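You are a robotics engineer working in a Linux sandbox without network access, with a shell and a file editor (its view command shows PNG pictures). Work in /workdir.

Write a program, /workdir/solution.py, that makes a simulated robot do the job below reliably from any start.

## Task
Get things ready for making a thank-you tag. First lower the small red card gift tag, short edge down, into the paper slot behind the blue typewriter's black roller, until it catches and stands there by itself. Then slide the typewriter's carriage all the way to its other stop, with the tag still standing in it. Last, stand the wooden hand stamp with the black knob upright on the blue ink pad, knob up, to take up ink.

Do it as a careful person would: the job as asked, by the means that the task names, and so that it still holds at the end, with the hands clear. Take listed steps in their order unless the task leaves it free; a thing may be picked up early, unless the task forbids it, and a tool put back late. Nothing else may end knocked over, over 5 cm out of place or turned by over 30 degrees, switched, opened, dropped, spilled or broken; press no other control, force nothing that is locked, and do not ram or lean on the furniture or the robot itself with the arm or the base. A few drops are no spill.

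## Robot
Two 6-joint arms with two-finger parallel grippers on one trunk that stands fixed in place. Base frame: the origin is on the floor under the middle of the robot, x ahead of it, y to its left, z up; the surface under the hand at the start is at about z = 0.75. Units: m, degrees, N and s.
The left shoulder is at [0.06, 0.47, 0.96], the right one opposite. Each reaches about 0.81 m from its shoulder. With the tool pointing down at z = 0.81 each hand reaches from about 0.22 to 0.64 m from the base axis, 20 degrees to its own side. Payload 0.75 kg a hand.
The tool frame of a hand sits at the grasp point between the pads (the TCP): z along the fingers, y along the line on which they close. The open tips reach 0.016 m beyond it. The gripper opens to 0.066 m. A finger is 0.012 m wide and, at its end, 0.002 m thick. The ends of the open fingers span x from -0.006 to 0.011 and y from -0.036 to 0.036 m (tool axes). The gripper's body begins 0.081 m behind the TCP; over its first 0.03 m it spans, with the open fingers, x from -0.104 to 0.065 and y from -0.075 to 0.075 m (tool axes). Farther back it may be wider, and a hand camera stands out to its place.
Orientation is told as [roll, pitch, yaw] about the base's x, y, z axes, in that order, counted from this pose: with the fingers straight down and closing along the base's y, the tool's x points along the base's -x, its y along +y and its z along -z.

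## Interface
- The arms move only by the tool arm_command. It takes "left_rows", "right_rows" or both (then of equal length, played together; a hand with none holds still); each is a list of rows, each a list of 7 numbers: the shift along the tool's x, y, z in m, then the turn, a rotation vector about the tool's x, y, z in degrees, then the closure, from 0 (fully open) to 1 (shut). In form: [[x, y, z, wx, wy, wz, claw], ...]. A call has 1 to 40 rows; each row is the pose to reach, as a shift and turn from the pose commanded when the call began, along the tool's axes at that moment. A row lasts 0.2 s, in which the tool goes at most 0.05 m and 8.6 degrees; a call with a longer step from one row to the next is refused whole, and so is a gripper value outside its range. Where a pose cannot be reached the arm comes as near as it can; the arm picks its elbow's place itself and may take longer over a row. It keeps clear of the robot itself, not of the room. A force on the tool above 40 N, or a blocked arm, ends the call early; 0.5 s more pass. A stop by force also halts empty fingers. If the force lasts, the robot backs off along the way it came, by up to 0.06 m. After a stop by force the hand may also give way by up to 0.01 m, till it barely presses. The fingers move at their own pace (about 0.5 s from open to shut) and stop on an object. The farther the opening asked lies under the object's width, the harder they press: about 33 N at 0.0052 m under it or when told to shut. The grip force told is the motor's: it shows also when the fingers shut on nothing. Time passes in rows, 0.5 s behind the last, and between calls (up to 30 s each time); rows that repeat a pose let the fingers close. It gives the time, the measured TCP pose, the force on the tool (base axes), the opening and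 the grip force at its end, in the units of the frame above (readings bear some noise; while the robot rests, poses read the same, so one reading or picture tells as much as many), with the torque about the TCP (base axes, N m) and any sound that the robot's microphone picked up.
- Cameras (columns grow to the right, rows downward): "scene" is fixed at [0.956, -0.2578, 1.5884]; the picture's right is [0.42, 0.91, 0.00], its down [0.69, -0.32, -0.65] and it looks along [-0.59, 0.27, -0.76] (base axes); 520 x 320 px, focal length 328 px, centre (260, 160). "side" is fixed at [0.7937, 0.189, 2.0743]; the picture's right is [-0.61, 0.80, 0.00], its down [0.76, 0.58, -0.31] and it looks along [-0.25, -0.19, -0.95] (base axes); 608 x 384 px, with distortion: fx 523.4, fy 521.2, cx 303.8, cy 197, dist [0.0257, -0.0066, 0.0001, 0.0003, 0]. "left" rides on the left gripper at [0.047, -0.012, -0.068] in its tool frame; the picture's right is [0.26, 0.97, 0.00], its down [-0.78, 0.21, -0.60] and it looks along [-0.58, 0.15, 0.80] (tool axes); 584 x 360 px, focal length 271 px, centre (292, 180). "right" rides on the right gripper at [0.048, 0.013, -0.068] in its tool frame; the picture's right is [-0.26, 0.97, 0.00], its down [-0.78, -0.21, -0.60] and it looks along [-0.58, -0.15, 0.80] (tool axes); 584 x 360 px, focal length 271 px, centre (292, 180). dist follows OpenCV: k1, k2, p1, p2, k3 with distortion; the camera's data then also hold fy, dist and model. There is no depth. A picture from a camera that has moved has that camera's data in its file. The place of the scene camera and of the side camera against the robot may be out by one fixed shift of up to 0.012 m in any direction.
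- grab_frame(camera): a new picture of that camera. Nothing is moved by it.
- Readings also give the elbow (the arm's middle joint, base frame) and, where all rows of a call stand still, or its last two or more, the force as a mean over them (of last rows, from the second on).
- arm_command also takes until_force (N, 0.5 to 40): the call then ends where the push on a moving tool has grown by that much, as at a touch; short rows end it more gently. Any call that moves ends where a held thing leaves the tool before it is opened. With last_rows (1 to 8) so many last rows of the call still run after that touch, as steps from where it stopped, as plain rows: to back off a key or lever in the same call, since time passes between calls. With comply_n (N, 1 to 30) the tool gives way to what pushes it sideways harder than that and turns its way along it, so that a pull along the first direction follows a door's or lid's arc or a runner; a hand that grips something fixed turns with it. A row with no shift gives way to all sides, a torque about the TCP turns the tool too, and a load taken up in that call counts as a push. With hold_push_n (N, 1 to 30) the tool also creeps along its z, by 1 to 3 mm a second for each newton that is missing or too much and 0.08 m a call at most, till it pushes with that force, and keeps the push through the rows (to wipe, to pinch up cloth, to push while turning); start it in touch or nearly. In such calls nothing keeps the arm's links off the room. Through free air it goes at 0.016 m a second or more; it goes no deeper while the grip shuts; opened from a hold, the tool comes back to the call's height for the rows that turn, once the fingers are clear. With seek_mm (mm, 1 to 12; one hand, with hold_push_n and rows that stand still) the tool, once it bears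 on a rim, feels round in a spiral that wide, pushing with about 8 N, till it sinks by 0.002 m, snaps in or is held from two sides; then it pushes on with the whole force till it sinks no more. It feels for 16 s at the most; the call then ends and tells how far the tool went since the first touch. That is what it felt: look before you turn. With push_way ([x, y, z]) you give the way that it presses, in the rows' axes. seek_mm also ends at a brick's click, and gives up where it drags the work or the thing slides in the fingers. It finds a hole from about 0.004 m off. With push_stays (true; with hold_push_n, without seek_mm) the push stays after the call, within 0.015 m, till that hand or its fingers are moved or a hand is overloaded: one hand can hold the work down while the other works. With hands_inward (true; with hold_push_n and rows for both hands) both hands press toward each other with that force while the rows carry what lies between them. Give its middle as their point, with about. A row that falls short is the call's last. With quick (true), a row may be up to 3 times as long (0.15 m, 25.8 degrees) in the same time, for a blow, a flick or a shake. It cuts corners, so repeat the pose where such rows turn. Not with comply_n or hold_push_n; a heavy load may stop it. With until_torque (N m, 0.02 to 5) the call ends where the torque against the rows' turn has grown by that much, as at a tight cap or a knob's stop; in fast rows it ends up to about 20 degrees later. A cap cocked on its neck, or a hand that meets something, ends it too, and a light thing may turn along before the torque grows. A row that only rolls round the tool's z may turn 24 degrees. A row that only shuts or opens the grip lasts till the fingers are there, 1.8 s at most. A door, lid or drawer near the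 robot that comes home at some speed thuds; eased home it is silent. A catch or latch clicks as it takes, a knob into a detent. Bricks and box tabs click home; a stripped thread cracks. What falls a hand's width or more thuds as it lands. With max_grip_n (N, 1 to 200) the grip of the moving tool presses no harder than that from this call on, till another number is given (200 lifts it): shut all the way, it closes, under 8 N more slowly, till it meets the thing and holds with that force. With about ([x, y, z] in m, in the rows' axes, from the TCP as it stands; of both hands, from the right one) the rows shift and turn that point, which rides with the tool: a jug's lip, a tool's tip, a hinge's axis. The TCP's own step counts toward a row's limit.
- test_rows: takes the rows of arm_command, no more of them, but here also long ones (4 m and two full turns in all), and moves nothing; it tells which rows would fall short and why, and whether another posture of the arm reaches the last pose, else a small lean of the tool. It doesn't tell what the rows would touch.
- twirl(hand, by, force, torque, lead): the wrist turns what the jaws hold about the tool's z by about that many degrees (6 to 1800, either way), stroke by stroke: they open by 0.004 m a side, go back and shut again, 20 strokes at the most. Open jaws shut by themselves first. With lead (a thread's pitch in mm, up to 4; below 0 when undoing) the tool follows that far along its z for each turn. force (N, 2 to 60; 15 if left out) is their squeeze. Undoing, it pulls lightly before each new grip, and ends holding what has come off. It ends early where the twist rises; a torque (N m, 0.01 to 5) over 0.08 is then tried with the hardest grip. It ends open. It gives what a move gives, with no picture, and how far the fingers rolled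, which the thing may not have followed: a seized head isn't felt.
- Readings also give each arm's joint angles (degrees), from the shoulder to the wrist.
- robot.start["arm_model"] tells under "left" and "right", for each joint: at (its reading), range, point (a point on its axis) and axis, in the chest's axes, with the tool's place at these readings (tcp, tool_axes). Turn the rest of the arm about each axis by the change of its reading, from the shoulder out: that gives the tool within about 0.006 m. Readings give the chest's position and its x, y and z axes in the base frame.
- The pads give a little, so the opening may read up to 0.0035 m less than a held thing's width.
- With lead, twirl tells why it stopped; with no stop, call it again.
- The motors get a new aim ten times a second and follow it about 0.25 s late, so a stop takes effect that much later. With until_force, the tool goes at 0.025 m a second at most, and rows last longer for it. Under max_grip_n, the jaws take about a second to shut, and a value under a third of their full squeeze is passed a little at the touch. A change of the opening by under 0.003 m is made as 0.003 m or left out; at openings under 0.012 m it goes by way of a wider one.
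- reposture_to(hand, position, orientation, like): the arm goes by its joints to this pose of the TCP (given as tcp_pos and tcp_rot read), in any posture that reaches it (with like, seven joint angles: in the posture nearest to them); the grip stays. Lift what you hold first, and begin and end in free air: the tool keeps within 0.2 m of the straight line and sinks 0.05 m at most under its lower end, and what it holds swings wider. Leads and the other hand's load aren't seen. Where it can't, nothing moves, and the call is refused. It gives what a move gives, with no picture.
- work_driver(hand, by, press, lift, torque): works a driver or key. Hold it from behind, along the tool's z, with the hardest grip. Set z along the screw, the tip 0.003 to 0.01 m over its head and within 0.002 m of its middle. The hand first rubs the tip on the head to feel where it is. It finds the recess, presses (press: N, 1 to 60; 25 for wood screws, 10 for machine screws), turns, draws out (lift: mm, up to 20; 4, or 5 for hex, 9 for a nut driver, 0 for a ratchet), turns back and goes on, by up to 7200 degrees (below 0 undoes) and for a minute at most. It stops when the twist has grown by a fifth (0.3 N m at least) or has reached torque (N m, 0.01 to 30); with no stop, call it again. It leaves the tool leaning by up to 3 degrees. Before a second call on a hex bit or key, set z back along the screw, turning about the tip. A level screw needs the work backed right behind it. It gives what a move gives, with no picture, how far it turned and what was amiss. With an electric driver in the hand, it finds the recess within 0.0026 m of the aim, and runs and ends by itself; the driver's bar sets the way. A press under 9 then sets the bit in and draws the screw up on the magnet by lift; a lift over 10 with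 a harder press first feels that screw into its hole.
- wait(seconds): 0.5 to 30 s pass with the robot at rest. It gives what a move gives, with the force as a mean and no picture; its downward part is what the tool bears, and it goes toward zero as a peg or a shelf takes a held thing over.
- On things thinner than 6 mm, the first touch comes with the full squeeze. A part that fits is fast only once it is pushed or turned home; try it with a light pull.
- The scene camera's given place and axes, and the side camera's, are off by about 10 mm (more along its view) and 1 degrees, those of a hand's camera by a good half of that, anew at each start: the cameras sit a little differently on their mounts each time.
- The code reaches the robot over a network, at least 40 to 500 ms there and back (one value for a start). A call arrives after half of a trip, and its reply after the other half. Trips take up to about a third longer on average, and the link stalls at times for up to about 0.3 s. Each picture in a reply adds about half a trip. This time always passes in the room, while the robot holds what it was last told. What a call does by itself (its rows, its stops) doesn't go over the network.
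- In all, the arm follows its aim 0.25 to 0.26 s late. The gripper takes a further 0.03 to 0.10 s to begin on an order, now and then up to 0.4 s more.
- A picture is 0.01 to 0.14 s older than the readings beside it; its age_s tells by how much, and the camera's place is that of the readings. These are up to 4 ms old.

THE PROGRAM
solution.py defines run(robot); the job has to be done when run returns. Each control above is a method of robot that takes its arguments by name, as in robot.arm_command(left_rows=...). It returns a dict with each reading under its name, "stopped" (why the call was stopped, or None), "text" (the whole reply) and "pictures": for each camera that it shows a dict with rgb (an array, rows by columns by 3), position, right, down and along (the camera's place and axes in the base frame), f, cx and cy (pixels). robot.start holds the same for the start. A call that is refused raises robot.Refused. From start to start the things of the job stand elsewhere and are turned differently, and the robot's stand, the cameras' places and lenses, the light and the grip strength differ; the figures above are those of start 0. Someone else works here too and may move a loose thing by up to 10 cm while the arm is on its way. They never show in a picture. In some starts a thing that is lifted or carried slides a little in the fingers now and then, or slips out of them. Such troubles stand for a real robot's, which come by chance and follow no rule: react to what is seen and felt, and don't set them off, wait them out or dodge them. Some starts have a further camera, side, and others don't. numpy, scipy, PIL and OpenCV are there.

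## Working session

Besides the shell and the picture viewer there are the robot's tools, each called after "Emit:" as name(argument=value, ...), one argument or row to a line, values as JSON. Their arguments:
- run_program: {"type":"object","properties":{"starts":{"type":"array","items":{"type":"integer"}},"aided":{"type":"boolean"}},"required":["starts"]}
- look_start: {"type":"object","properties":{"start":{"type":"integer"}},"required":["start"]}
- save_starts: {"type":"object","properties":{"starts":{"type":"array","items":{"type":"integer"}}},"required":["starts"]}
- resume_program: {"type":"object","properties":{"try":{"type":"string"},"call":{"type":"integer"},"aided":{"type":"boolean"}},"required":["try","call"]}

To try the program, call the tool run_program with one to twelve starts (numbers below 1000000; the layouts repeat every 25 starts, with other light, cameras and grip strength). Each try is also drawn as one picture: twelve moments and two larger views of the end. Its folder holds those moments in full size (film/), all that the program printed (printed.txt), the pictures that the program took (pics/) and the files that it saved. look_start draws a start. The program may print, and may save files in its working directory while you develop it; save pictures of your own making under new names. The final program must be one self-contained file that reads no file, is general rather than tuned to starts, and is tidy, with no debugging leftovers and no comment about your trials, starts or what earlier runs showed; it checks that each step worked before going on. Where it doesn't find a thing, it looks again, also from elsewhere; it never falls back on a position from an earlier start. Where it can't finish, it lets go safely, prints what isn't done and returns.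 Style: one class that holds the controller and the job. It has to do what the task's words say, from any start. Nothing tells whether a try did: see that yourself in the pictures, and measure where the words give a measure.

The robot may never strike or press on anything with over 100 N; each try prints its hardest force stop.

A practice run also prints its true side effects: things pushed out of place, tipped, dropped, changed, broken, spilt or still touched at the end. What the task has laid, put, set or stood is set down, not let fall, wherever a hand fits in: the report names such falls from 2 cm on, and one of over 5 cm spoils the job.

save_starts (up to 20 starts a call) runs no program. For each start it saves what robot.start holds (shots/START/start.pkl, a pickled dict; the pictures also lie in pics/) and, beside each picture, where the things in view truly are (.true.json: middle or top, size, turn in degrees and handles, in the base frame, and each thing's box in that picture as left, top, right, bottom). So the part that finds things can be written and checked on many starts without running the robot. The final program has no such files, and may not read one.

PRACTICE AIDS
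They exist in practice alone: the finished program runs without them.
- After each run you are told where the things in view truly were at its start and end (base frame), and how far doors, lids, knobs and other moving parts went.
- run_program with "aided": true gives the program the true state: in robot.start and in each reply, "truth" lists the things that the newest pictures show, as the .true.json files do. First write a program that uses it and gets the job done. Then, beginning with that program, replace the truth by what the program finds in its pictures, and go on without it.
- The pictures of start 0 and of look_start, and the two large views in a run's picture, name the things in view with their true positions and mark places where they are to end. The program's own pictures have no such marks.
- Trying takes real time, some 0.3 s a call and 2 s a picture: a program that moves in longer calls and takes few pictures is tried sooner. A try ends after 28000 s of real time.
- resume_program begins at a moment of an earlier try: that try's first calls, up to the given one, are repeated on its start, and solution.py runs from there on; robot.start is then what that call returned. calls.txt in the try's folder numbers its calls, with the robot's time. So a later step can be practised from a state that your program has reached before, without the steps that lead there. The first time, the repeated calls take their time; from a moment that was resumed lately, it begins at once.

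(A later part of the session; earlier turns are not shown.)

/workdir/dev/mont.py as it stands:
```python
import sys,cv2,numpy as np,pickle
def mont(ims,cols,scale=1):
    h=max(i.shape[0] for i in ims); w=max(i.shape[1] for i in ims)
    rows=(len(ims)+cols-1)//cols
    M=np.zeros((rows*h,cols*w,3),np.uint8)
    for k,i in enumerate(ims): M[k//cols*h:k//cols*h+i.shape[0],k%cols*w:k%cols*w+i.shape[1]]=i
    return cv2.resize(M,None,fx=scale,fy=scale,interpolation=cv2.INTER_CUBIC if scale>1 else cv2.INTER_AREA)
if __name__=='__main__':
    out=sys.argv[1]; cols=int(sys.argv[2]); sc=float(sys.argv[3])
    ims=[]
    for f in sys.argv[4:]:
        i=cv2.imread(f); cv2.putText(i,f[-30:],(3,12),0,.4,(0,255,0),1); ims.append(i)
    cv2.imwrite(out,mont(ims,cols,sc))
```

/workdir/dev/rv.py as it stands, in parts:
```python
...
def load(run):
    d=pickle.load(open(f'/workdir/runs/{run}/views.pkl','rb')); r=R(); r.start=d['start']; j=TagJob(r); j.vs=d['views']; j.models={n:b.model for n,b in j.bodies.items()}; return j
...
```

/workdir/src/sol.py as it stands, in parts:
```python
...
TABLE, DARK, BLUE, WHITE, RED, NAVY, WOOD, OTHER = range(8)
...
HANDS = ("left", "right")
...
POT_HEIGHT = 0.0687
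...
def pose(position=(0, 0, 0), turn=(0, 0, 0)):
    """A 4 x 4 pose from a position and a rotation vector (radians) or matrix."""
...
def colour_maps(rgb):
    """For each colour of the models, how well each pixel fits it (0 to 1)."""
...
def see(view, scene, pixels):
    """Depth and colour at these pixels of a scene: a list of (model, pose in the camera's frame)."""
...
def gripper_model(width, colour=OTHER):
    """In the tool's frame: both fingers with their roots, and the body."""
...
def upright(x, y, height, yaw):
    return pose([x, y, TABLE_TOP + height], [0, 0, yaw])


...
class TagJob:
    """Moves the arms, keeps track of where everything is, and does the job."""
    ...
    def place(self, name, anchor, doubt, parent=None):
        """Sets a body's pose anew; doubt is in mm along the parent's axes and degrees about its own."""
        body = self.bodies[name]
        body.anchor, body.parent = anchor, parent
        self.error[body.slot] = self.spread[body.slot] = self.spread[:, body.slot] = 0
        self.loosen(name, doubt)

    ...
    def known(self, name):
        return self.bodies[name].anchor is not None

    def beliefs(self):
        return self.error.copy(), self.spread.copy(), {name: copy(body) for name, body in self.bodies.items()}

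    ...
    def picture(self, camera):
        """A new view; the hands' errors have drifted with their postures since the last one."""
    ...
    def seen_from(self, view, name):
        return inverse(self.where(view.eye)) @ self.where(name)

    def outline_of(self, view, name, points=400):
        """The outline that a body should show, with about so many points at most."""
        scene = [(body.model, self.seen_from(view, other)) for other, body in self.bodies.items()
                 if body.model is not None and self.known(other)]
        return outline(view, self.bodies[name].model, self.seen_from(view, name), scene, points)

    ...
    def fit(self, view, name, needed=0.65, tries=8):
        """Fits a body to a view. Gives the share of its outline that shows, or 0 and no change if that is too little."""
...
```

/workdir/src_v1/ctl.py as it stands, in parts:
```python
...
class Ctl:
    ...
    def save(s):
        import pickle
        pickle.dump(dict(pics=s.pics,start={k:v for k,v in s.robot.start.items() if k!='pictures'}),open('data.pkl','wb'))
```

View /tmp/m.jpg

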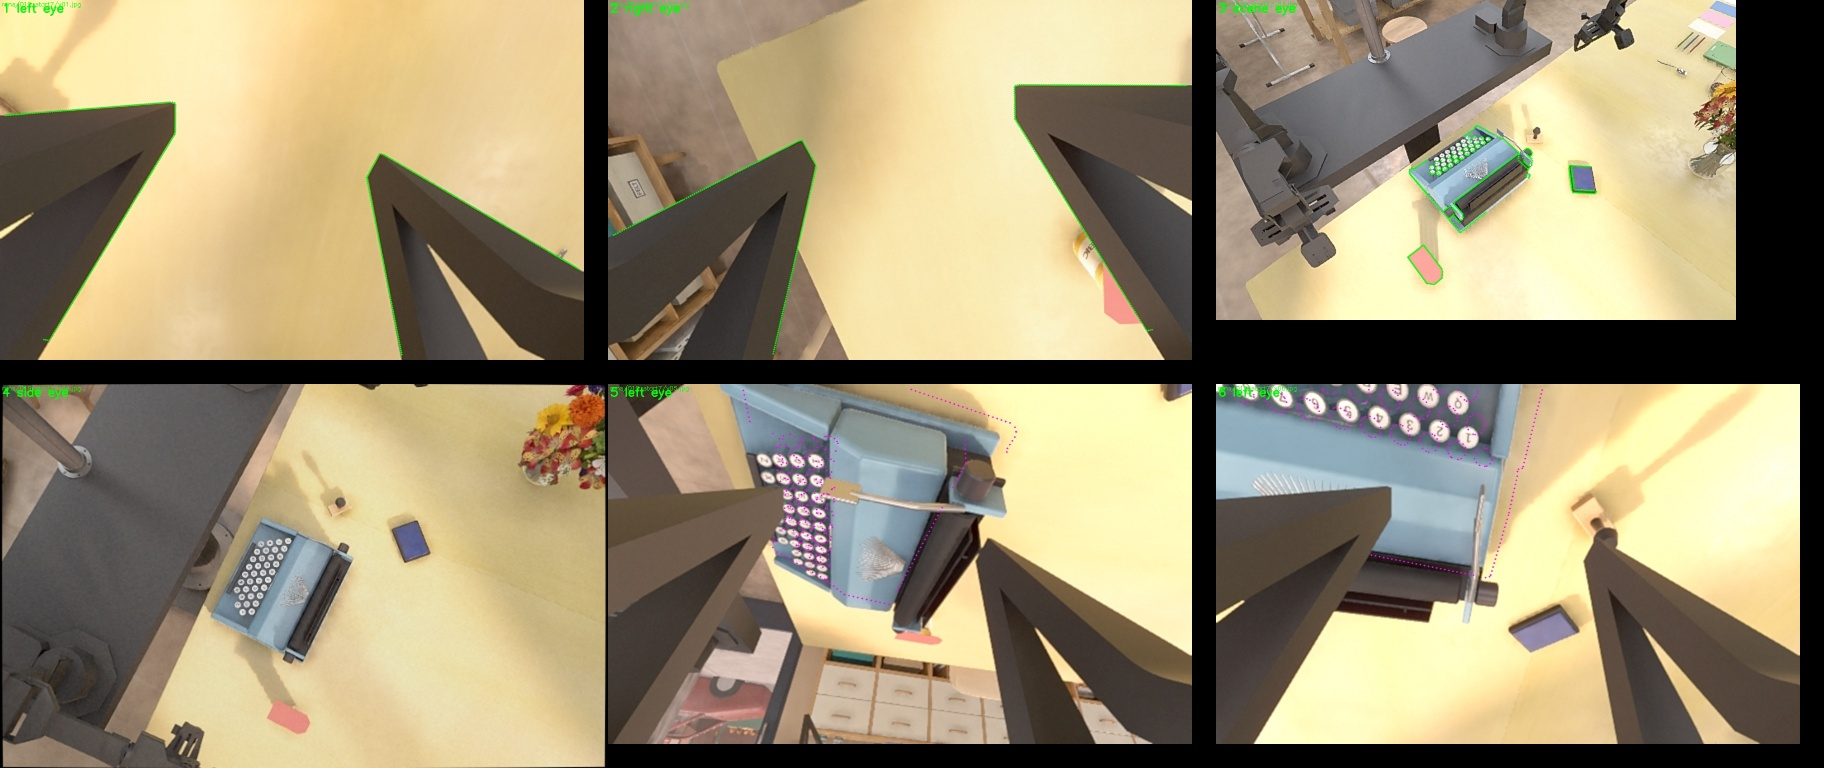

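```bash
cd /workdir; cat dev/rv.py; cat > /tmp/a.py <<'E'
import sys; sys.path.insert(0,'/workdir/dev'); sys.path.insert(0,'/workdir/src')
from rv import *
import pickle
d=pickle.load(open('runs/019_start7/views.pkl','rb'))
pal=np.array([[120,200,230],[40,40,40],[220,150,60],[255,255,255],[0,0,255],[160,0,80],[30,90,160],[0,255,0]],float)
ims=[]
for n in (5,6):
    rgb=d['views'][n-1]['rgb']; m=colour_maps(rgb)
    ims.append(np.hstack([rgb[...,::-1],np.clip(np.einsum('chw,ck->hwk',m,pal)+np.clip(1-m.sum(0),0,1)[...,None]*[0,255,0],0,255).astype(np.uint8)]))
    print(np.percentile(rgb.max(2),85))
cv2.imwrite('/tmp/m.png',np.vstack(ims))
rgb=d['views'][4]['rgb']
for p in [(280,100),(280,40),(500,100),(190,170),(330,170),(170,100),(200,30)]: print(p,rgb[p[1],p[0]])
E
python /tmp/a.py
```

```text
import sys,pickle; sys.path.insert(0,'/workdir/src'); sys.path.insert(0,'/workdir/dev')
import sol; from sol import *
f=lambda v,n=1:' '.join(f'{a:5.{n}f}' for a in v)
class R: pass
def load(run):
    d=pickle.load(open(f'/workdir/runs/{run}/views.pkl','rb')); r=R(); r.start=d['start']; j=TagJob(r); j.vs=d['views']; j.models={n:b.model for n,b in j.bodies.items()}; return j
def view(j,n,after=False):
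    v=j.vs[n-1]; j.believe(v['beliefs'])
    for k,m in j.models.items():
        if m is not None: j.bodies[k].model=m
    for h,w in v['widths'].items(): j.arms[h].width=w; j.arms[h].angles=v['angles'][h]; j.bodies[h].model=gripper_model(max(w,0))
    rgb=v['rgb']
    return SimpleNamespace(rgb=rgb.astype(np.float32),maps=colour_maps(rgb),f=v['f'],centre=v['centre'],size=np.array(rgb.shape[1::-1]),stated=v['stated'],eye=v['cam']+' eye')
def show(j,v,names,path,z=2):
    im=(255*(v.rgb[...,::-1]/255)**.75).astype(np.uint8); im=cv2.resize(im,None,fx=z,fy=z,interpolation=cv2.INTER_CUBIC)
    for n in names:
        for p in j.outline_of(v,n).pixels: cv2.circle(im,tuple(int(round(a*8)) for a in (p+.5)*z-.5),8,(0,255,0),-1,cv2.LINE_AA,3)
    cv2.imwrite(path,im)
def show2(j,v,names,z=2):
    im=(255*(v.rgb[...,::-1]/255)**.75).astype(np.uint8); im=cv2.resize(im,None,fx=z,fy=z,interpolation=cv2.INTER_CUBIC)
    for n in names:
        line=j.outline_of(v,n,900); o,c=find_edges(v,line,3)
        for p,a,b in zip(line.pixels,o,c): cv2.circle(im,tuple(int(round(a*8)) for a in (p+.5)*z-.5),11,(255,0,255) if b<.3 else (0,0,255) if abs(a)>1.5 else (0,255,0),-1,cv2.LINE_AA,3)
    return im
255.0
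255.0
(280, 100) [145 172 182]
(280, 40) [111 123 118]
(500, 100) [254 245 164]
(190, 170) [237 213 203]
(330, 170) [53 45 42]
(170, 100) [42 43 44]
(200, 30) [110 131 135]
```

View /tmp/m.png

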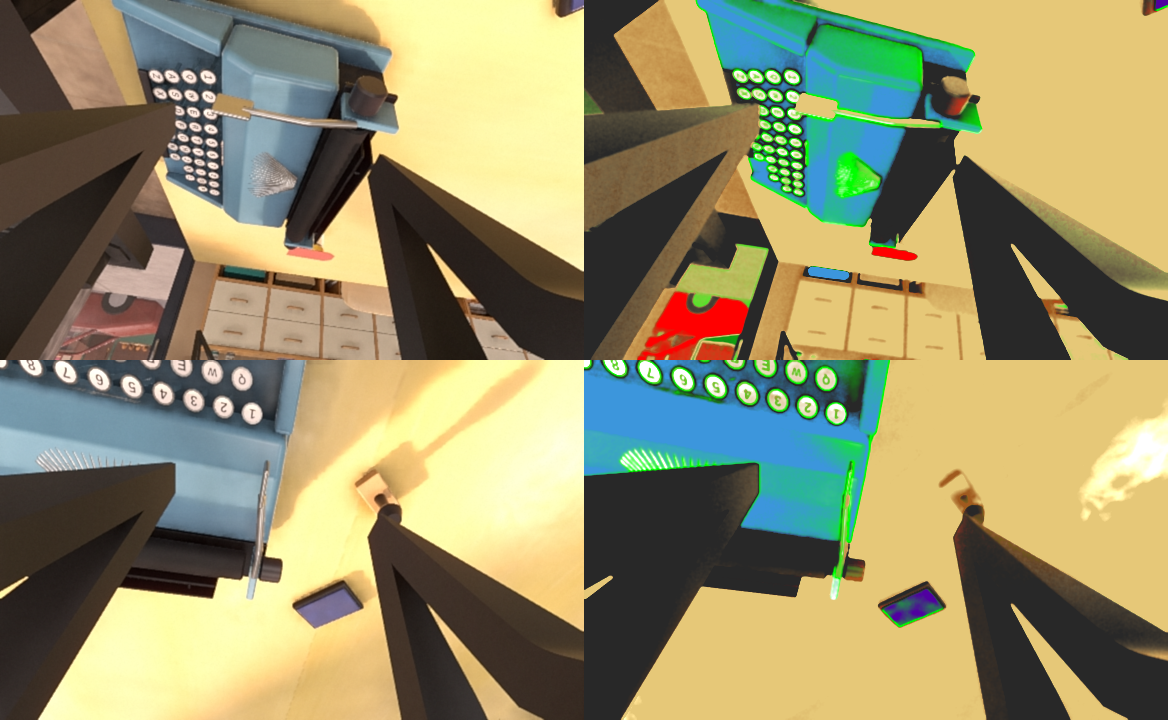

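```bash
cd /workdir; ls shots | tr '\n' ' '; ls dev; ls shots/7 shots/7/pics; cat shots/7/pics/000_left.true.json | head -c 1200
```

```text
0 1 10 11 12 13 14 15 16 17 18 19 2 20 21 22 23 24 25 26 27 28 29 3 30 31 32 33 34 35 36 37 38 39 4 5 6 7 8 9 __pycache__
base.py
cal.py
dbg.py
fing.pkl
fitfing.py
fric.py
kin.py
ld.py
mdl.py
mont.py
plot.py
rv.py
slot.py
smfit.py
t1.py
t2.py
t3.py
t4.py
t_bias.py
t_cal.py
t_find.py
t_fing.py
t_plan.py
t_wood.py
t_wood2.py
tab.py
tab2.py
tw.pkl
twfit.py
twm.py
vis.py
wrap_dbg.py
zoom.py
shots/7:
pics
start.pkl

shots/7/pics:
000_left.json
000_left.png
000_left.true.json
000_right.json
000_right.png
000_right.true.json
000_scene.json
000_scene.png
000_scene.true.json
000_side.json
000_side.png
000_side.true.json
{"time_s": 0.0, "things": [{"name": "gift tag", "centre": [0.58, -0.33, 0.819], "size": [0.05, 0.1, 0.002], "yaw": -90.0, "tilt": 0, "foot_top_z": [0.818, 0.819]}, {"name": "typewriter paper slot", "top": [0.536, -0.05, 0.833], "size": [0.146, 0.006], "yaw": -90.0}, {"name": "typewriter carriage", "centre": [0.519, -0.048, 0.846], "handles": [[0.412, 0.08, 0.874]], "moves": "slides", "axis": [0.0, 1.0, 0.0], "now": 0.0, "shut_open": [0.0, 0.09], "box": [128, 140, 247, 224]}, {"name": "thanks stamp", "centre": [0.452, 0.22, 0.784], "size": [0.06, 0.03, 0.068], "yaw": -128.0, "tilt": 0, "foot_top_z": [0.75, 0.818], "box": [301, 137, 334, 178]}, {"name": "blue ink pad", "centre": [0.665, 0.221, 0.757], "size": [0.1, 0.075, 0.015], "yaw": -44.0, "tilt": 0, "foot_top_z": [0.75, 0.765], "box": [263, 214, 318, 251]}, {"name": "digit 0 key", "centre": [0.378, -0.14, 0.819], "handles": [[0.378, -0.14, 0.821]], "moves": "slides", "axis": [0.0, 0.0, -1.0], "now": -0.0, "shut_open": [0.0, 0.009], "box": [48, 64, 77, 81]}, {"name": "digit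 9 key", "centre": [0.378, -0.117, 0.819], "handles": [[0.378, -0.117, 0.821]], "moves": "slides", "axis": [0.0, 0.0, -1.0], "now": -0.0, "shut_open": [0.0, 0.
```

Emit:
save_starts(
  starts=[100,101,102,103,104,105,106,107,108,109,110,111,112,113,114,115,116,117,118,119],
)

```text
shots/100: start.pkl, pics/000_scene.true.json, pics/000_right.true.json, pics/000_left.true.json, pics/000_side.true.json
shots/101: start.pkl, pics/000_scene.true.json, pics/000_right.true.json, pics/000_left.true.json, pics/000_side.true.json
shots/102: start.pkl, pics/000_scene.true.json, pics/000_right.true.json, pics/000_left.true.json, pics/000_side.true.json
shots/103: start.pkl, pics/000_scene.true.json, pics/000_right.true.json, pics/000_left.true.json, pics/000_side.true.json
shots/104: start.pkl, pics/000_scene.true.json, pics/000_right.true.json, pics/000_left.true.json, pics/000_side.true.json
shots/105: start.pkl, pics/000_scene.true.json, pics/000_right.true.json, pics/000_left.true.json, pics/000_side.true.json
shots/106: start.pkl, pics/000_scene.true.json, pics/000_right.true.json, pics/000_left.true.json, pics/000_side.true.json
shots/107: start.pkl, pics/000_scene.true.json, pics/000_right.true.json, pics/000_left.true.json, pics/000_side.true.json
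shots/108: start.pkl, pics/000_scene.true.json, pics/000_right.true.json, pics/000_left.true.json, pics/000_side.true.json
shots/109: start.pkl, pics/000_scene.true.json, pics/000_right.true.json, pics/000_left.true.json, pics/000_side.true.json
shots/110: start.pkl, pics/000_scene.true.json, pics/000_right.true.json, pics/000_left.true.json, pics/000_side.true.json
shots/111: start.pkl, pics/000_scene.true.json, pics/000_right.true.json, pics/000_left.true.json, pics/000_side.true.json
shots/112: start.pkl, pics/000_scene.true.json, pics/000_right.true.json, pics/000_left.true.json, pics/000_side.true.json
shots/113: start.pkl, pics/000_scene.true.json, pics/000_right.true.json, pics/000_left.true.json, pics/000_side.true.json
shots/114: start.pkl, pics/000_scene.true.json, pics/000_right.true.json, pics/000_left.true.json, pics/000_side.true.json
shots/115: start.pkl, pics/000_scene.true.json, pics/000_right.true.json, pics/000_left.true.json, pics/000_side.true.json
shots/116: start.pkl, pics/000_scene.true.json, pics/000_right.true.json, pics/000_left.true.json, pics/000_side.true.json
shots/117: start.pkl, pics/000_scene.true.json, pics/000_right.true.json, pics/000_left.true.json, pics/000_side.true.json
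shots/118: start.pkl, pics/000_scene.true.json, pics/000_right.true.json, pics/000_left.true.json, pics/000_side.true.json
shots/119: start.pkl, pics/000_scene.true.json, pics/000_right.true.json, pics/000_left.true.json, pics/000_side.true.json
```

Emit:
save_starts(
  starts=[120,121,122,123,124,125,126,127,128,129,130,131,132,133,134,135,136,137,138,139],
)

```text
shots/120: start.pkl, pics/000_scene.true.json, pics/000_right.true.json, pics/000_left.true.json, pics/000_side.true.json
shots/121: start.pkl, pics/000_scene.true.json, pics/000_right.true.json, pics/000_left.true.json, pics/000_side.true.json
shots/122: start.pkl, pics/000_scene.true.json, pics/000_right.true.json, pics/000_left.true.json, pics/000_side.true.json
shots/123: start.pkl, pics/000_scene.true.json, pics/000_right.true.json, pics/000_left.true.json, pics/000_side.true.json
shots/124: start.pkl, pics/000_scene.true.json, pics/000_right.true.json, pics/000_left.true.json, pics/000_side.true.json
shots/125: start.pkl, pics/000_scene.true.json, pics/000_right.true.json, pics/000_left.true.json, pics/000_side.true.json
shots/126: start.pkl, pics/000_scene.true.json, pics/000_right.true.json, pics/000_left.true.json, pics/000_side.true.json
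shots/127: start.pkl, pics/000_scene.true.json, pics/000_right.true.json, pics/000_left.true.json, pics/000_side.true.json
shots/128: start.pkl, pics/000_scene.true.json, pics/000_right.true.json, pics/000_left.true.json, pics/000_side.true.json
shots/129: start.pkl, pics/000_scene.true.json, pics/000_right.true.json, pics/000_left.true.json, pics/000_side.true.json
shots/130: start.pkl, pics/000_scene.true.json, pics/000_right.true.json, pics/000_left.true.json, pics/000_side.true.json
shots/131: start.pkl, pics/000_scene.true.json, pics/000_right.true.json, pics/000_left.true.json, pics/000_side.true.json
shots/132: start.pkl, pics/000_scene.true.json, pics/000_right.true.json, pics/000_left.true.json, pics/000_side.true.json
shots/133: start.pkl, pics/000_scene.true.json, pics/000_right.true.json, pics/000_left.true.json, pics/000_side.true.json
shots/134: start.pkl, pics/000_scene.true.json, pics/000_right.true.json, pics/000_left.true.json, pics/000_side.true.json
shots/135: start.pkl, pics/000_scene.true.json, pics/000_right.true.json, pics/000_left.true.json, pics/000_side.true.json
shots/136: start.pkl, pics/000_scene.true.json, pics/000_right.true.json, pics/000_left.true.json, pics/000_side.true.json
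shots/137: start.pkl, pics/000_scene.true.json, pics/000_right.true.json, pics/000_left.true.json, pics/000_side.true.json
shots/138: start.pkl, pics/000_scene.true.json, pics/000_right.true.json, pics/000_left.true.json, pics/000_side.true.json
shots/139: start.pkl, pics/000_scene.true.json, pics/000_right.true.json, pics/000_left.true.json, pics/000_side.true.json
```

Emit:
save_starts(
  starts=[140,141,142,143,144,145,146,147,148,149,150,151,152,153,154,155,156,157,158,159],
)

```text
shots/140: start.pkl, pics/000_scene.true.json, pics/000_right.true.json, pics/000_left.true.json, pics/000_side.true.json
shots/141: start.pkl, pics/000_scene.true.json, pics/000_right.true.json, pics/000_left.true.json, pics/000_side.true.json
shots/142: start.pkl, pics/000_scene.true.json, pics/000_right.true.json, pics/000_left.true.json, pics/000_side.true.json
shots/143: start.pkl, pics/000_scene.true.json, pics/000_right.true.json, pics/000_left.true.json, pics/000_side.true.json
shots/144: start.pkl, pics/000_scene.true.json, pics/000_right.true.json, pics/000_left.true.json, pics/000_side.true.json
shots/145: start.pkl, pics/000_scene.true.json, pics/000_right.true.json, pics/000_left.true.json, pics/000_side.true.json
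shots/146: start.pkl, pics/000_scene.true.json, pics/000_right.true.json, pics/000_left.true.json, pics/000_side.true.json
shots/147: start.pkl, pics/000_scene.true.json, pics/000_right.true.json, pics/000_left.true.json, pics/000_side.true.json
shots/148: start.pkl, pics/000_scene.true.json, pics/000_right.true.json, pics/000_left.true.json, pics/000_side.true.json
shots/149: start.pkl, pics/000_scene.true.json, pics/000_right.true.json, pics/000_left.true.json, pics/000_side.true.json
shots/150: start.pkl, pics/000_scene.true.json, pics/000_right.true.json, pics/000_left.true.json, pics/000_side.true.json
shots/151: start.pkl, pics/000_scene.true.json, pics/000_right.true.json, pics/000_left.true.json, pics/000_side.true.json
shots/152: start.pkl, pics/000_scene.true.json, pics/000_right.true.json, pics/000_left.true.json, pics/000_side.true.json
shots/153: start.pkl, pics/000_scene.true.json, pics/000_right.true.json, pics/000_left.true.json, pics/000_side.true.json
shots/154: start.pkl, pics/000_scene.true.json, pics/000_right.true.json, pics/000_left.true.json, pics/000_side.true.json
shots/155: start.pkl, pics/000_scene.true.json, pics/000_right.true.json, pics/000_left.true.json, pics/000_side.true.json
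shots/156: start.pkl, pics/000_scene.true.json, pics/000_right.true.json, pics/000_left.true.json, pics/000_side.true.json
shots/157: start.pkl, pics/000_scene.true.json, pics/000_right.true.json, pics/000_left.true.json, pics/000_side.true.json
shots/158: start.pkl, pics/000_scene.true.json, pics/000_right.true.json, pics/000_left.true.json, pics/000_side.true.json
shots/159: start.pkl, pics/000_scene.true.json, pics/000_right.true.json, pics/000_left.true.json, pics/000_side.true.json
```

```bash
cd /workdir; cat > /tmp/a.py <<'E'
import cv2,numpy as np,os
ss=sorted(int(s) for s in os.listdir('shots'))
ims=[]
for s in ss:
    im=cv2.resize(cv2.imread(f'shots/{s}/pics/000_left.png'),(194,120),interpolation=cv2.INTER_AREA); cv2.putText(im,str(s),(2,14),0,.5,(0,0,255),1); ims.append(im)
cv2.imwrite('/tmp/m.jpg',np.vstack([np.hstack(ims[i:i+10]) for i in range(0,100,10)]),[1,90])
E
python /tmp/a.py; cat dev/t_find.py; cat dev/ld.py
```

```text
import sys,pickle,json,glob,time; sys.path.insert(0,'/workdir/src')
import sol; from sol import *
NAMES={'typewriter':'typewriter paper slot','tag':'gift tag','stamp':'thanks stamp','pad':'blue ink pad'}
class R:
    def __init__(s,n): s.start=pickle.load(open(f'/workdir/shots/{n}/start.pkl','rb'))
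    def grab_frame(s,camera): return dict(pictures=s.start['pictures'])
for n in map(int,sys.argv[1:]):
    T={}
    for f in glob.glob(f'/workdir/shots/{n}/pics/*.true.json'):
        for t in json.load(open(f))['things']: T[t['name']]=t
    for cam in('scene','side'):
        r=R(n); j=TagJob(r)
        if cam not in j.fixed_cameras: continue
        v=j.picture(cam); out=f'{n:2d} {cam:5s}'; t0=time.time()
        for name in NAMES:
            sh=j.find(v,name,POT_HEIGHT if name=='tag' else 0)
            if sh and NAMES[name] in T:
                t=T[NAMES[name]]; W=j.where(name); p=t.get('top',t.get('centre')); per=CLUES[name][2]
                dy=(np.degrees(np.arctan2(W[1,0],W[0,0]))-t['yaw']-(90 if per==360 else 0)+per/2)%per-per/2
                out+=f' | {name[:4]} {sh:.2f} {1000*(W[0,3]-p[0]):4.0f} {1000*(W[1,3]-p[1]):4.0f} {dy:4.0f}'
            else: out+=f' | {name[:4]} {sh:.2f} {"(hidden)" if NAMES[name] not in T else "":14s}'
        print(out,f'{time.time()-t0:.1f}s',flush=True)
import sys; sys.path.insert(0,'/workdir/dev')
from kin import *
import cv2
from mont import mont
def load(run): return pickle.load(open(f'/workdir/runs/{run}/data.pkl','rb'))
def bgr(p): return np.ascontiguousarray(p['rgb'][...,::-1])
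def lab(i,t): i=i.copy(); cv2.putText(i,str(t),(3,14),0,.5,(0,255,0),1); return i
```

View /tmp/m.jpg

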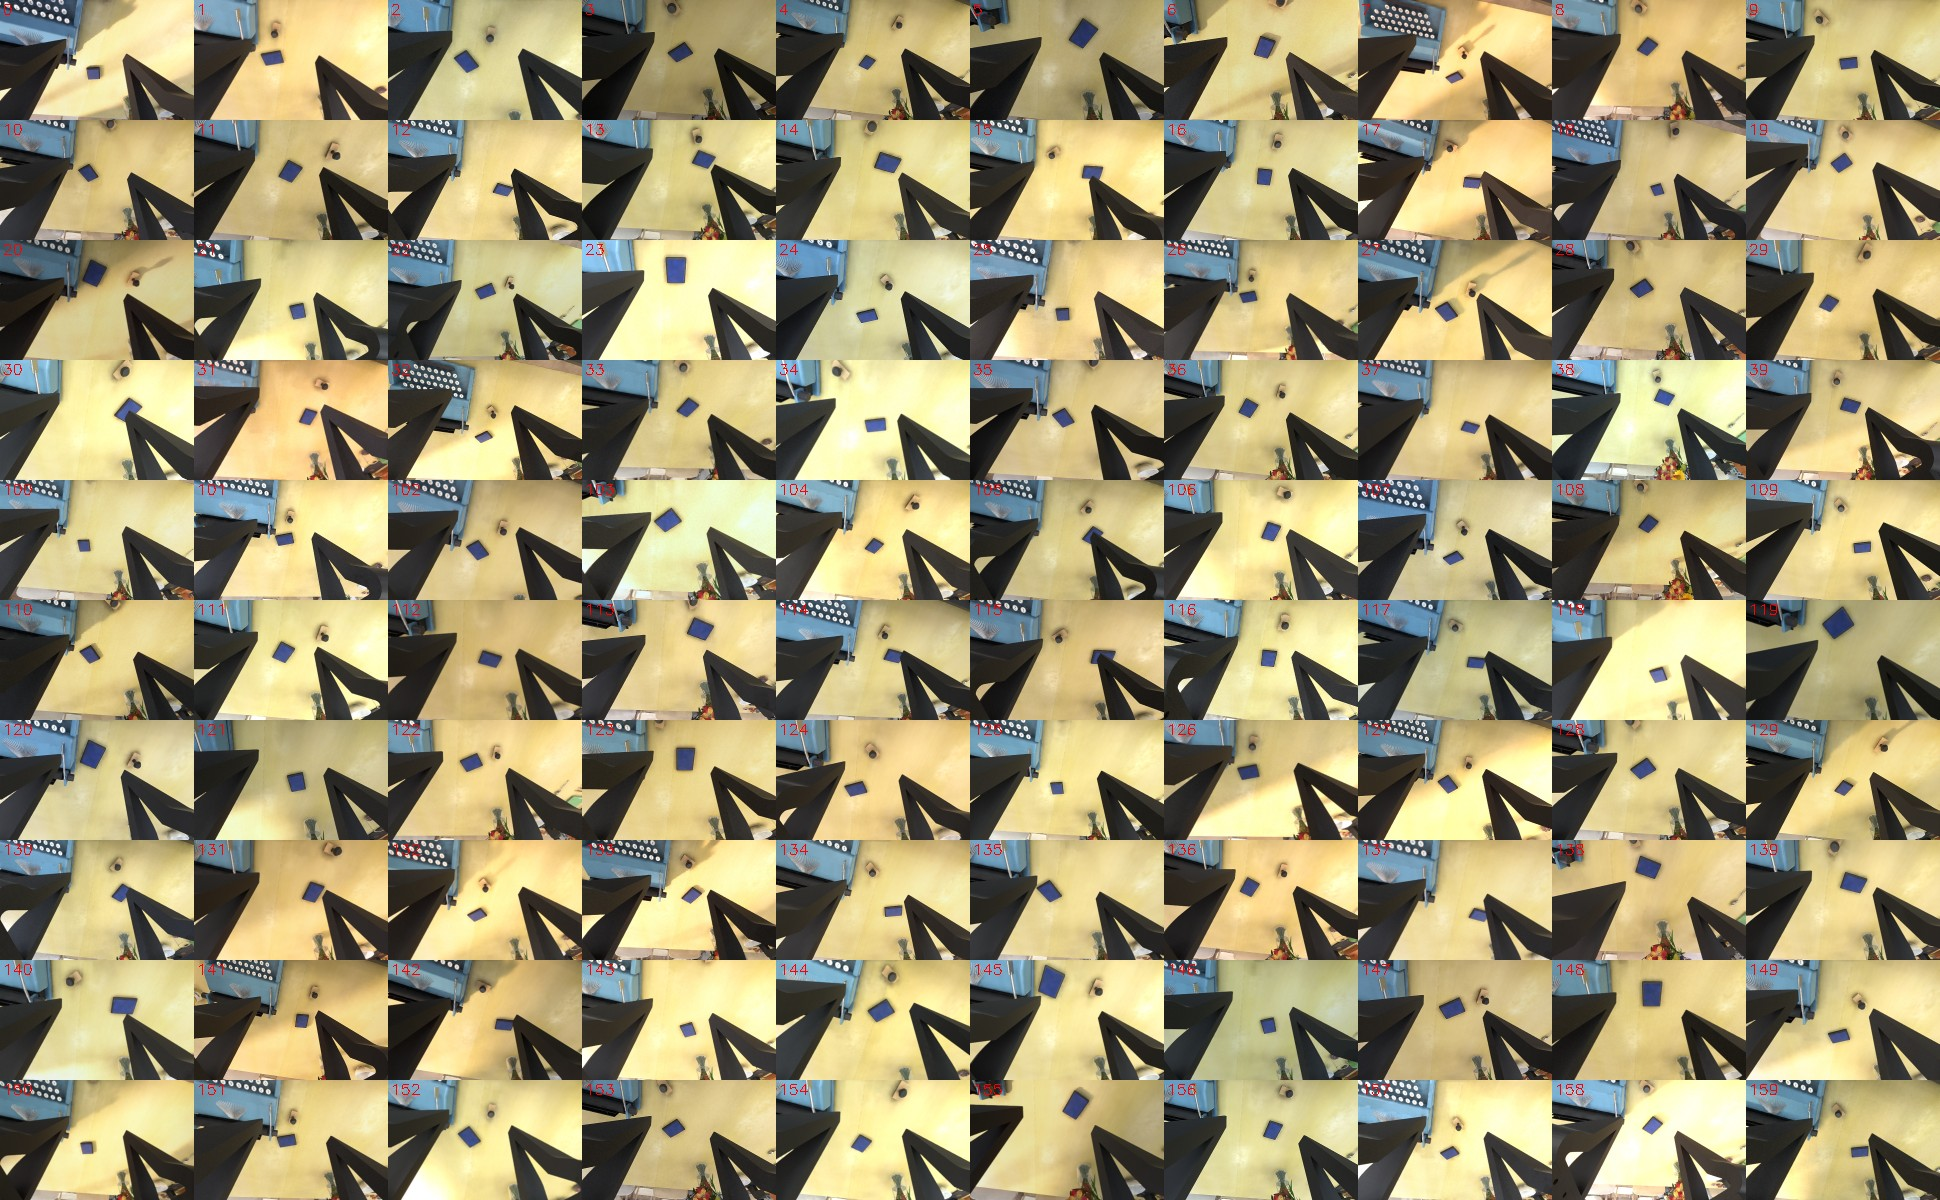

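```bash
cd /workdir; cat > dev/shots.py <<'E'
import sys,pickle,json,glob,time,os; sys.path.insert(0,'/workdir/src')
import sol; from sol import *
NAMES={'typewriter':'typewriter paper slot','tag':'gift tag','stamp':'thanks stamp','pad':'blue ink pad'}
ALL=sorted(int(s) for s in os.listdir('/workdir/shots'))
f=lambda v,n=1:' '.join(f'{a:5.{n}f}' for a in v)
class R:
    def __init__(s,n): s.start=pickle.load(open(f'/workdir/shots/{n}/start.pkl','rb'))
    def grab_frame(s,camera): return dict(pictures=s.start['pictures'])
def truth(n):
    T={}
    for m in ALL:
        if m%25==n%25:
            for g in glob.glob(f'/workdir/shots/{m}/pics/*.true.json'):
                for t in json.load(open(g))['things']:
                    if t['name'] in NAMES.values() and (m==n or t['name'] not in T): T[t['name']]=t
    out={}
    for name,k in NAMES.items():
        t=T[k]; p=t.get('top',t.get('centre'))
        out[name]=upright(p[0],p[1],POT_HEIGHT if name=='tag' else 0,np.radians(t['yaw']+(90 if name in('typewriter','tag') else 0)))
    return out
def job(n,doubt=(1,1,.5,.1,.1,.5)):
    j=TagJob(R(n))
    for name,W in truth(n).items(): j.place(name,W,doubt)
    j.place('carriage',pose(),(.5,.5,.5,0,0,0),'typewriter')
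    return j
def labels(j,v):
    scene=[(b.model,j.seen_from(v,o)) for o,b in j.bodies.items() if b.model is not None and j.known(o)]
    x,y=np.meshgrid(np.arange(v.size[0]),np.arange(v.size[1])); px=np.c_[x.ravel(),y.ravel()].astype(float)
    out=[see(v,scene,px[i:i+20000]) for i in range(0,len(px),20000)]
    return np.concatenate([o[1] for o in out]).reshape(x.shape),np.concatenate([o[0] for o in out]).reshape(x.shape)
E
cat > dev/t_col.py <<'E'
from shots import *
from multiprocessing import Pool
def one(n):
    j=job(n); res=[]
    for cam in j.robot.start['pictures']:
        v=j.picture(cam); sh={}
        if cam in HANDS:
            j.bodies[cam].model=gripper_model(j.arms[cam].width,DARK); sh['fing']=j.fit(v,cam,.5,10)
        for name in('typewriter','pad','stamp','tag'): sh[name]=j.fit(v,name,.4,6) if len(j.outline_of(v,name).points)>15 else np.nan
        L,D=labels(j,v)
        res.append(dict(n=n,cam=cam,rgb=v.rgb.astype(np.uint8),L=L.astype(np.uint8),D=D.astype(np.float16),sh=sh,beliefs=j.beliefs()))
    return res
if __name__=='__main__':
    with Pool(2) as p: out=sum(p.map(one,ALL),[])
    pickle.dump(out,open('/workdir/dev/col.pkl','wb'))
E
cd dev; export OMP_NUM_THREADS=1 OPENBLAS_NUM_THREADS=1; time python t_col.py
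```

```text
Still running in the background as job /tmp/bash_jobs.1000/0af3d69adc95 (pid 5060).
```

```bash
cat /tmp/bash_jobs.1000/0af3d69adc95/std*; ps aux | grep t_col | head; free -m
```

```text
agent     5419  0.0  0.0   4320  2664 ?        S    07:19   0:00 grep t_col
               total        used        free      shared  buff/cache   available
Mem:            3984        1293        2569          13         348        2691
Swap:              0           0           0
```

```bash
cd /workdir; grep -n "" runs/018_start1/log.txt | sed -n '/grip 0.045/,+42p' | cut -c1-210 | head -70; grep -i "side eff\|someone\|moved" -r runs/018_start1/*.txt | head
```

```text
167:r grip 0.045 0.0454 0.0 F    11     4    -3 
168:r glide   467  -169   899 | e  -0.8  -0.3   0.7 0.2 | q    25    25    94    39    53    88 | lag -0.16 -0.01  0.03 -0.51  0.15  0.27 | F     3     1     5  t 160 
169:PIC 37 right
170:   fit  typewriter 0.81 488.8  -0.8 752.7 rot  -0.5  -0.0   0.2 | q  -0.1  -0.1  -0.2   0.9  -1.0   3.0 | h   0.5  -0.3  -0.8   0.4  -0.0   0.0
171:   fit  carriage   0.67 travel 0.5 | q  -0.1  -0.1  -0.1   0.9  -1.0   3.0 | h   0.2  -0.5  -1.7   0.2   0.2  -0.0
172:r glide   467  -154   859 | e  -1.0   0.1  -1.0 0.2 | q    27    31    94    42    49    86 | lag -0.04  0.00  1.15 -0.51 -0.15  0.38 | F   -13    -8     3  t 166 
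173:r grip 0 0.0258 16.9 F   -13    -8     4 
174:   TEXT ['stopped in row 4 (right hand): the held thing left the tool; the commanded pose is now the measured one']
175:r haul   467  -123   858 | e  -7.6 -16.0  -9.4 1.7 | q    29    32    92    42    48    87 | lag  0.00  0.00  0.00  0.00  0.00  0.00 | F     1     1    -1 M  0.08 -0.22 -0.24 t 170 stopped in row 4 (right h
176:r relax   459  -139   849 | e  -0.1   0.3   1.8 0.3 | q    29    32    92    41    49    87 | lag  0.10  1.14  0.34 -0.43  0.12  0.15 | F     3    -0    -7  t 171 
177:r grip 0.04 0.04 0.1 F     6     3    -7 
178:r glide   459  -158   902 | e   2.9   1.4  15.8 2.0 | q    26    24    92    38    55    90 | lag  0.23  0.99  0.58 -0.09 -0.16 -0.19 | F    -0     2    -9  t 174 
179:r glide   459  -158   902 | e   1.6  -0.1  10.9 1.2 | q    26    25    92    38    55    90 | lag  0.09 -1.16 -0.14  0.01  0.13 -0.25 | F     3     2     5  t 175 
180:r glide   459  -158   902 | e  -0.5  -0.4   3.8 0.4 | q    26    25    92    38    55    90 | lag -0.04 -1.25 -0.04 -0.37  0.16 -0.01 | F    -2    -2     5  t 176 
181:r glide   467  -179  1008 | e  -0.2   0.7   5.6 0.9 | q    23    18    83    33    69   100 | lag  0.17  1.18  0.55  0.17 -0.05 -0.57 | F    -2     1    -9  t 178 
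182:PIC 38 right
183:   fit  typewriter 0.00 488.7  -0.7 752.7 rot  -0.5   0.0   0.2 | q  -0.1  -0.1  -0.1   0.9  -1.0   3.0 | h   0.2  -0.5  -1.7   0.2   0.2  -0.0
184:   find typewriter 0.00 488.7  -0.7 752.7 rot  -0.5   0.0   0.2 | q  -0.1  -0.1  -0.1   0.9  -1.0   3.0 | h   0.2  -0.5  -1.7   0.2   0.2  -0.0
185:r glide   467  -169   958 | e   1.0  -0.3   4.4 0.4 | q    25    21    88    35    62    96 | lag -0.17 -1.18 -0.49 -0.55  0.44  0.35 | F     3     1     6  t 188 
186:r grip 0.045 0.045 0.1 F     1    -0     6 
187:r glide   467  -155   898 | e   0.1   0.1   3.5 0.3 | q    26    27    91    39    54    91 | lag -0.14 -1.28 -0.39 -0.60  0.47  0.37 | F     4     0     6  t 190 
188:PIC 39 right
189:   fit  typewriter 0.00 488.7  -0.7 752.7 rot  -0.5   0.0   0.2 | q  -0.1  -0.1  -0.1   0.9  -1.0   3.0 | h   0.2  -0.5  -1.7   0.2   0.2  -0.0
190:r glide   467  -140   858 | e   0.9   0.9   3.7 0.3 | q    28    32    91    41    49    88 | lag -0.09 -1.18  0.36 -0.72  0.59  0.61 | F   -13    -9     3  t 195 
191:r glide   467  -140   858 | e   1.2   1.2   2.7 0.7 | q    28    32    91    42    49    88 | lag -0.04 -1.09 -0.51 -0.54  0.36  0.14 | F     3     1     5  t 196 
192:r glide   467  -140   858 | e  -1.0   0.2   0.7 0.3 | q    28    32    91    41    49    88 | lag  0.02 -0.95 -0.55 -0.20  0.25 -0.28 | F    -0     0     4  t 197 
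193:r grip 0 0.0 0.0 F     0     2     4 
194:r relax   465  -141   857 | e   1.0   0.2  -0.4 0.3 | q    28    32    92    41    49    88 | lag  0.02  0.30 -0.02 -0.17 -0.03 -0.11 | F     8     4    -2  t 201 
195:r grip 0.04 0.04 0.0 F     2     2    -3 
196:r glide   465  -161   906 | e   0.6   1.2   1.8 0.1 | q    26    26    91    38    55    92 | lag  0.31  1.35  0.08 -0.28  0.29 -0.02 | F    -3     0    -8  t 204 
197:r glide   467  -179  1008 | e   0.7   0.1   1.3 0.3 | q    23    18    83    33    69   100 | lag  0.17  1.38  0.05  0.03  0.30 -0.35 | F    -1     1    -8  t 205 
198:PIC 40 right
199:   fit  typewriter 0.00 488.7  -0.7 752.7 rot  -0.5   0.0   0.2 | q  -0.1  -0.1  -0.1   0.9  -1.0   3.0 | h   0.2  -0.5  -1.7   0.2   0.2  -0.0
200:   find typewriter 0.86 463.9  29.9 750.8 rot  -0.1   0.1   3.3 | q  -0.1  -0.1  -0.1   0.9  -1.0   3.0 | h   0.0  -0.4  -1.4   0.2   0.2  -0.0
201:   fit  carriage   0.73 travel 9.0 | q  -0.1  -0.1  -0.1   1.0  -1.0   3.0 | h  -0.1  -0.5  -1.1   0.3   0.2   0.0
202:   refi carriage   0.74 travel 8.4 | q  -0.1  -0.1  -0.1   1.0  -1.0   3.0 | h  -0.2  -0.5  -1.0   0.4   0.3   0.1
203:r glide   450  -147   957 | e   0.2  -0.8   2.6 0.1 | q    28    21    88    35    61    96 | lag -0.26 -1.05 -0.76 -0.57  0.91  0.39 | F     4     0     6  t 219 
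204:r grip 0.045 0.045 0.0 F     3     0     5 
205:r glide   449  -132   897 | e   0.3   0.3   1.8 0.2 | q    30    27    91    39    53    91 | lag -0.19 -1.04 -0.77 -0.63  0.82  0.67 | F     4     2     6  t 222 
206:PIC 41 right
207:   fit  typewriter 0.88 464.2  29.5 751.8 rot  -0.3  -0.2   3.2 | q  -0.0   0.0  -0.3   0.9  -0.9   2.9 | h  -0.0  -0.6  -0.3   0.3   0.3  -0.0
208:   fit  carriage   0.74 travel 9.4 | q  -0.0   0.0  -0.2   0.9  -1.0   3.0 | h  -0.2  -0.9  -0.5   0.1   0.4   0.0
209:r glide   449  -117   857 | e  -0.3   0.4   1.1 0.2 | q    31    32    91    41    48    88 | lag -0.09 -1.14  0.39 -0.63  0.51  0.58 | F   -11    -8     3  t 226 
```

```bash
cd /workdir/dev; cat > /tmp/a.py <<'E'
import sys; sys.path.insert(0,'/workdir/dev')
from shots import *
D=pickle.load(open('/workdir/dev/col.pkl','rb'))
for cam in('scene','side','left','right'):
    for name in('fing','typewriter','pad','stamp','tag'):
        a=np.array([(d['sh'].get(name,np.nan),d['n']) for d in D if d['cam']==cam]); a=a[~np.isnan(a[:,0])]
        if len(a): o=a[np.argsort(a[:,0])]; print(cam,name,len(a),f(np.percentile(a[:,0],[10,25,50]),2),' worst',' '.join(f'{int(n)}:{s:.2f}' for s,n in o[:7]))
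rows=[]
for d in D:
    r={}
    for k in(TABLE,DARK,BLUE,WHITE,RED,NAVY,WOOD):
        m=cv2.erode((d['L']==k).astype(np.uint8),np.ones((3,3)))>0
        p=d['rgb'][m].astype(float)
        if k==WHITE and len(p): p=p[p.sum(1)>=np.median(p.sum(1))]
        if k==TABLE: p=p[(p[:,1]>p[:,2]*1.12)&(p[:,1]>70)&(p[:,0]<p[:,1]*1.35)&(p[:,0]>p[:,1]*.9)]
        sat=(p.max(1)>248).mean() if len(p) else 1
        p=p[p.max(1)<=248]
        r[k]=np.r_[np.median(np.log((p[:,0]+1)/(p[:,1]+1))),np.median(np.log((p[:,2]+1)/(p[:,1]+1))),np.median(p[:,1]),sat] if len(p)>15 else np.full(4,np.nan)
    rows.append([r[k] for k in range(7)])
rows=np.array(rows); np.save('/tmp/rows.npy',rows)
hand=np.array([d['cam'] in HANDS for d in D])
for k,nm in enumerate('TABLE DARK BLUE WHITE RED NAVY WOOD'.split()):
    x=rows[:,k]; print(nm,np.isfinite(x[:,0]).sum(),'mean',f(np.nanmean(x,0),2),'sd',f(np.nanstd(x,0),3),'| minus table sd',f(np.nanstd((x-rows[:,0])[:,:2],0),3),'| minus blue',f(np.nanstd((x-rows[:,2])[:,:2],0),3),'| minus dark',f(np.nanstd((x-rows[:,1])[hand,:2],0),3))
E
python /tmp/a.py
```

```text
scene typewriter 100  0.84  0.89  0.92  worst 118:0.76 17:0.79 155:0.80 27:0.80 110:0.82 38:0.83 3:0.83
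scene pad 100  0.90  0.93  0.98  worst 12:0.80 104:0.81 30:0.82 111:0.83 33:0.84 9:0.86 3:0.87
scene stamp 100  0.73  0.80  0.88  worst 24:0.00 118:0.00 103:0.50 19:0.55 150:0.56 7:0.59 15:0.69
scene tag 100  0.96  0.98  0.99  worst 149:0.94 8:0.94 133:0.94 105:0.95 135:0.95 128:0.95 137:0.95
side typewriter 100  0.88  0.96  0.98  worst 104:0.57 36:0.59 141:0.65 133:0.65 0:0.75 149:0.78 20:0.81
side pad 92  0.79  0.87  0.98  worst 149:0.60 11:0.67 18:0.68 15:0.70 119:0.71 138:0.71 107:0.76
side stamp 84  0.73  0.81  0.89  worst 20:0.56 17:0.63 111:0.69 146:0.71 28:0.72 23:0.72 38:0.73
side tag 100  0.99  1.00  1.00  worst 106:0.95 112:0.95 137:0.98 147:0.98 8:0.99 141:0.99 23:0.99
left fing 100  0.92  0.95  0.97  worst 39:0.00 22:0.58 105:0.63 109:0.71 158:0.71 21:0.72 149:0.76
left typewriter 98  0.95  0.98  0.99  worst 100:0.46 31:0.84 7:0.87 2:0.90 103:0.90 38:0.91 39:0.93
left pad 98  0.92  0.96  0.98  worst 100:0.00 16:0.84 39:0.84 9:0.88 120:0.89 18:0.89 151:0.91
left stamp 79  0.74  0.83  0.90  worst 141:0.66 115:0.69 102:0.69 136:0.69 6:0.70 122:0.71 36:0.72
right fing 100  0.92  0.95  0.96  worst 32:0.00 110:0.66 138:0.70 22:0.76 122:0.83 141:0.86 144:0.89
right typewriter 92  0.97  0.98  0.98  worst 117:0.93 141:0.94 34:0.95 127:0.96 146:0.96 19:0.96 151:0.96
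right pad 26  0.81  0.86  0.95  worst 19:0.73 127:0.77 120:0.80 115:0.82 144:0.83 149:0.84 2:0.86
right stamp 35  0.84  0.90  0.94  worst 117:0.00 151:0.81 17:0.82 142:0.84 126:0.85 103:0.86 10:0.89
right tag 53  0.95  0.98  1.00  worst 150:0.00 32:0.62 7:0.95 29:0.95 119:0.95 33:0.95 0:0.96
TABLE 397 mean  0.09 -0.35 191.53  0.15 sd 0.036 0.043 18.339 0.223 | minus table sd 0.000 0.000 | minus blue 0.038 0.034 | minus dark 0.032 0.049
DARK 397 mean  0.05 -0.08 43.62  0.00 sd 0.058 0.082 7.002 0.007 | minus table sd 0.037 0.081 | minus blue 0.056 0.076 | minus dark 0.000 0.000
BLUE 390 mean -0.29  0.15 138.63  0.00 sd 0.053 0.035 20.017 0.032 | minus table sd 0.038 0.034 | minus blue 0.000 0.000 | minus dark 0.034 0.044
WHITE 256 mean  0.00 -0.01 218.96  0.19 sd 0.027 0.024 19.827 0.238 | minus table sd 0.013 0.021 | minus blue 0.040 0.020 | minus dark 0.038 0.039
RED 251 mean  0.61 -0.05 112.59  0.06 sd 0.053 0.046 15.591 0.214 | minus table sd 0.043 0.039 | minus blue 0.060 0.030 | minus dark 0.064 0.044
NAVY 317 mean -0.15  0.50 77.72  0.00 sd 0.069 0.088 13.239 0.005 | minus table sd 0.052 0.090 | minus blue 0.065 0.083 | minus dark 0.049 0.110
WOOD 301 mean  0.18 -0.33 150.04  0.02 sd 0.040 0.048 23.450 0.071 | minus table sd 0.019 0.038 | minus blue 0.042 0.034 | minus dark 0.030 0.056
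```

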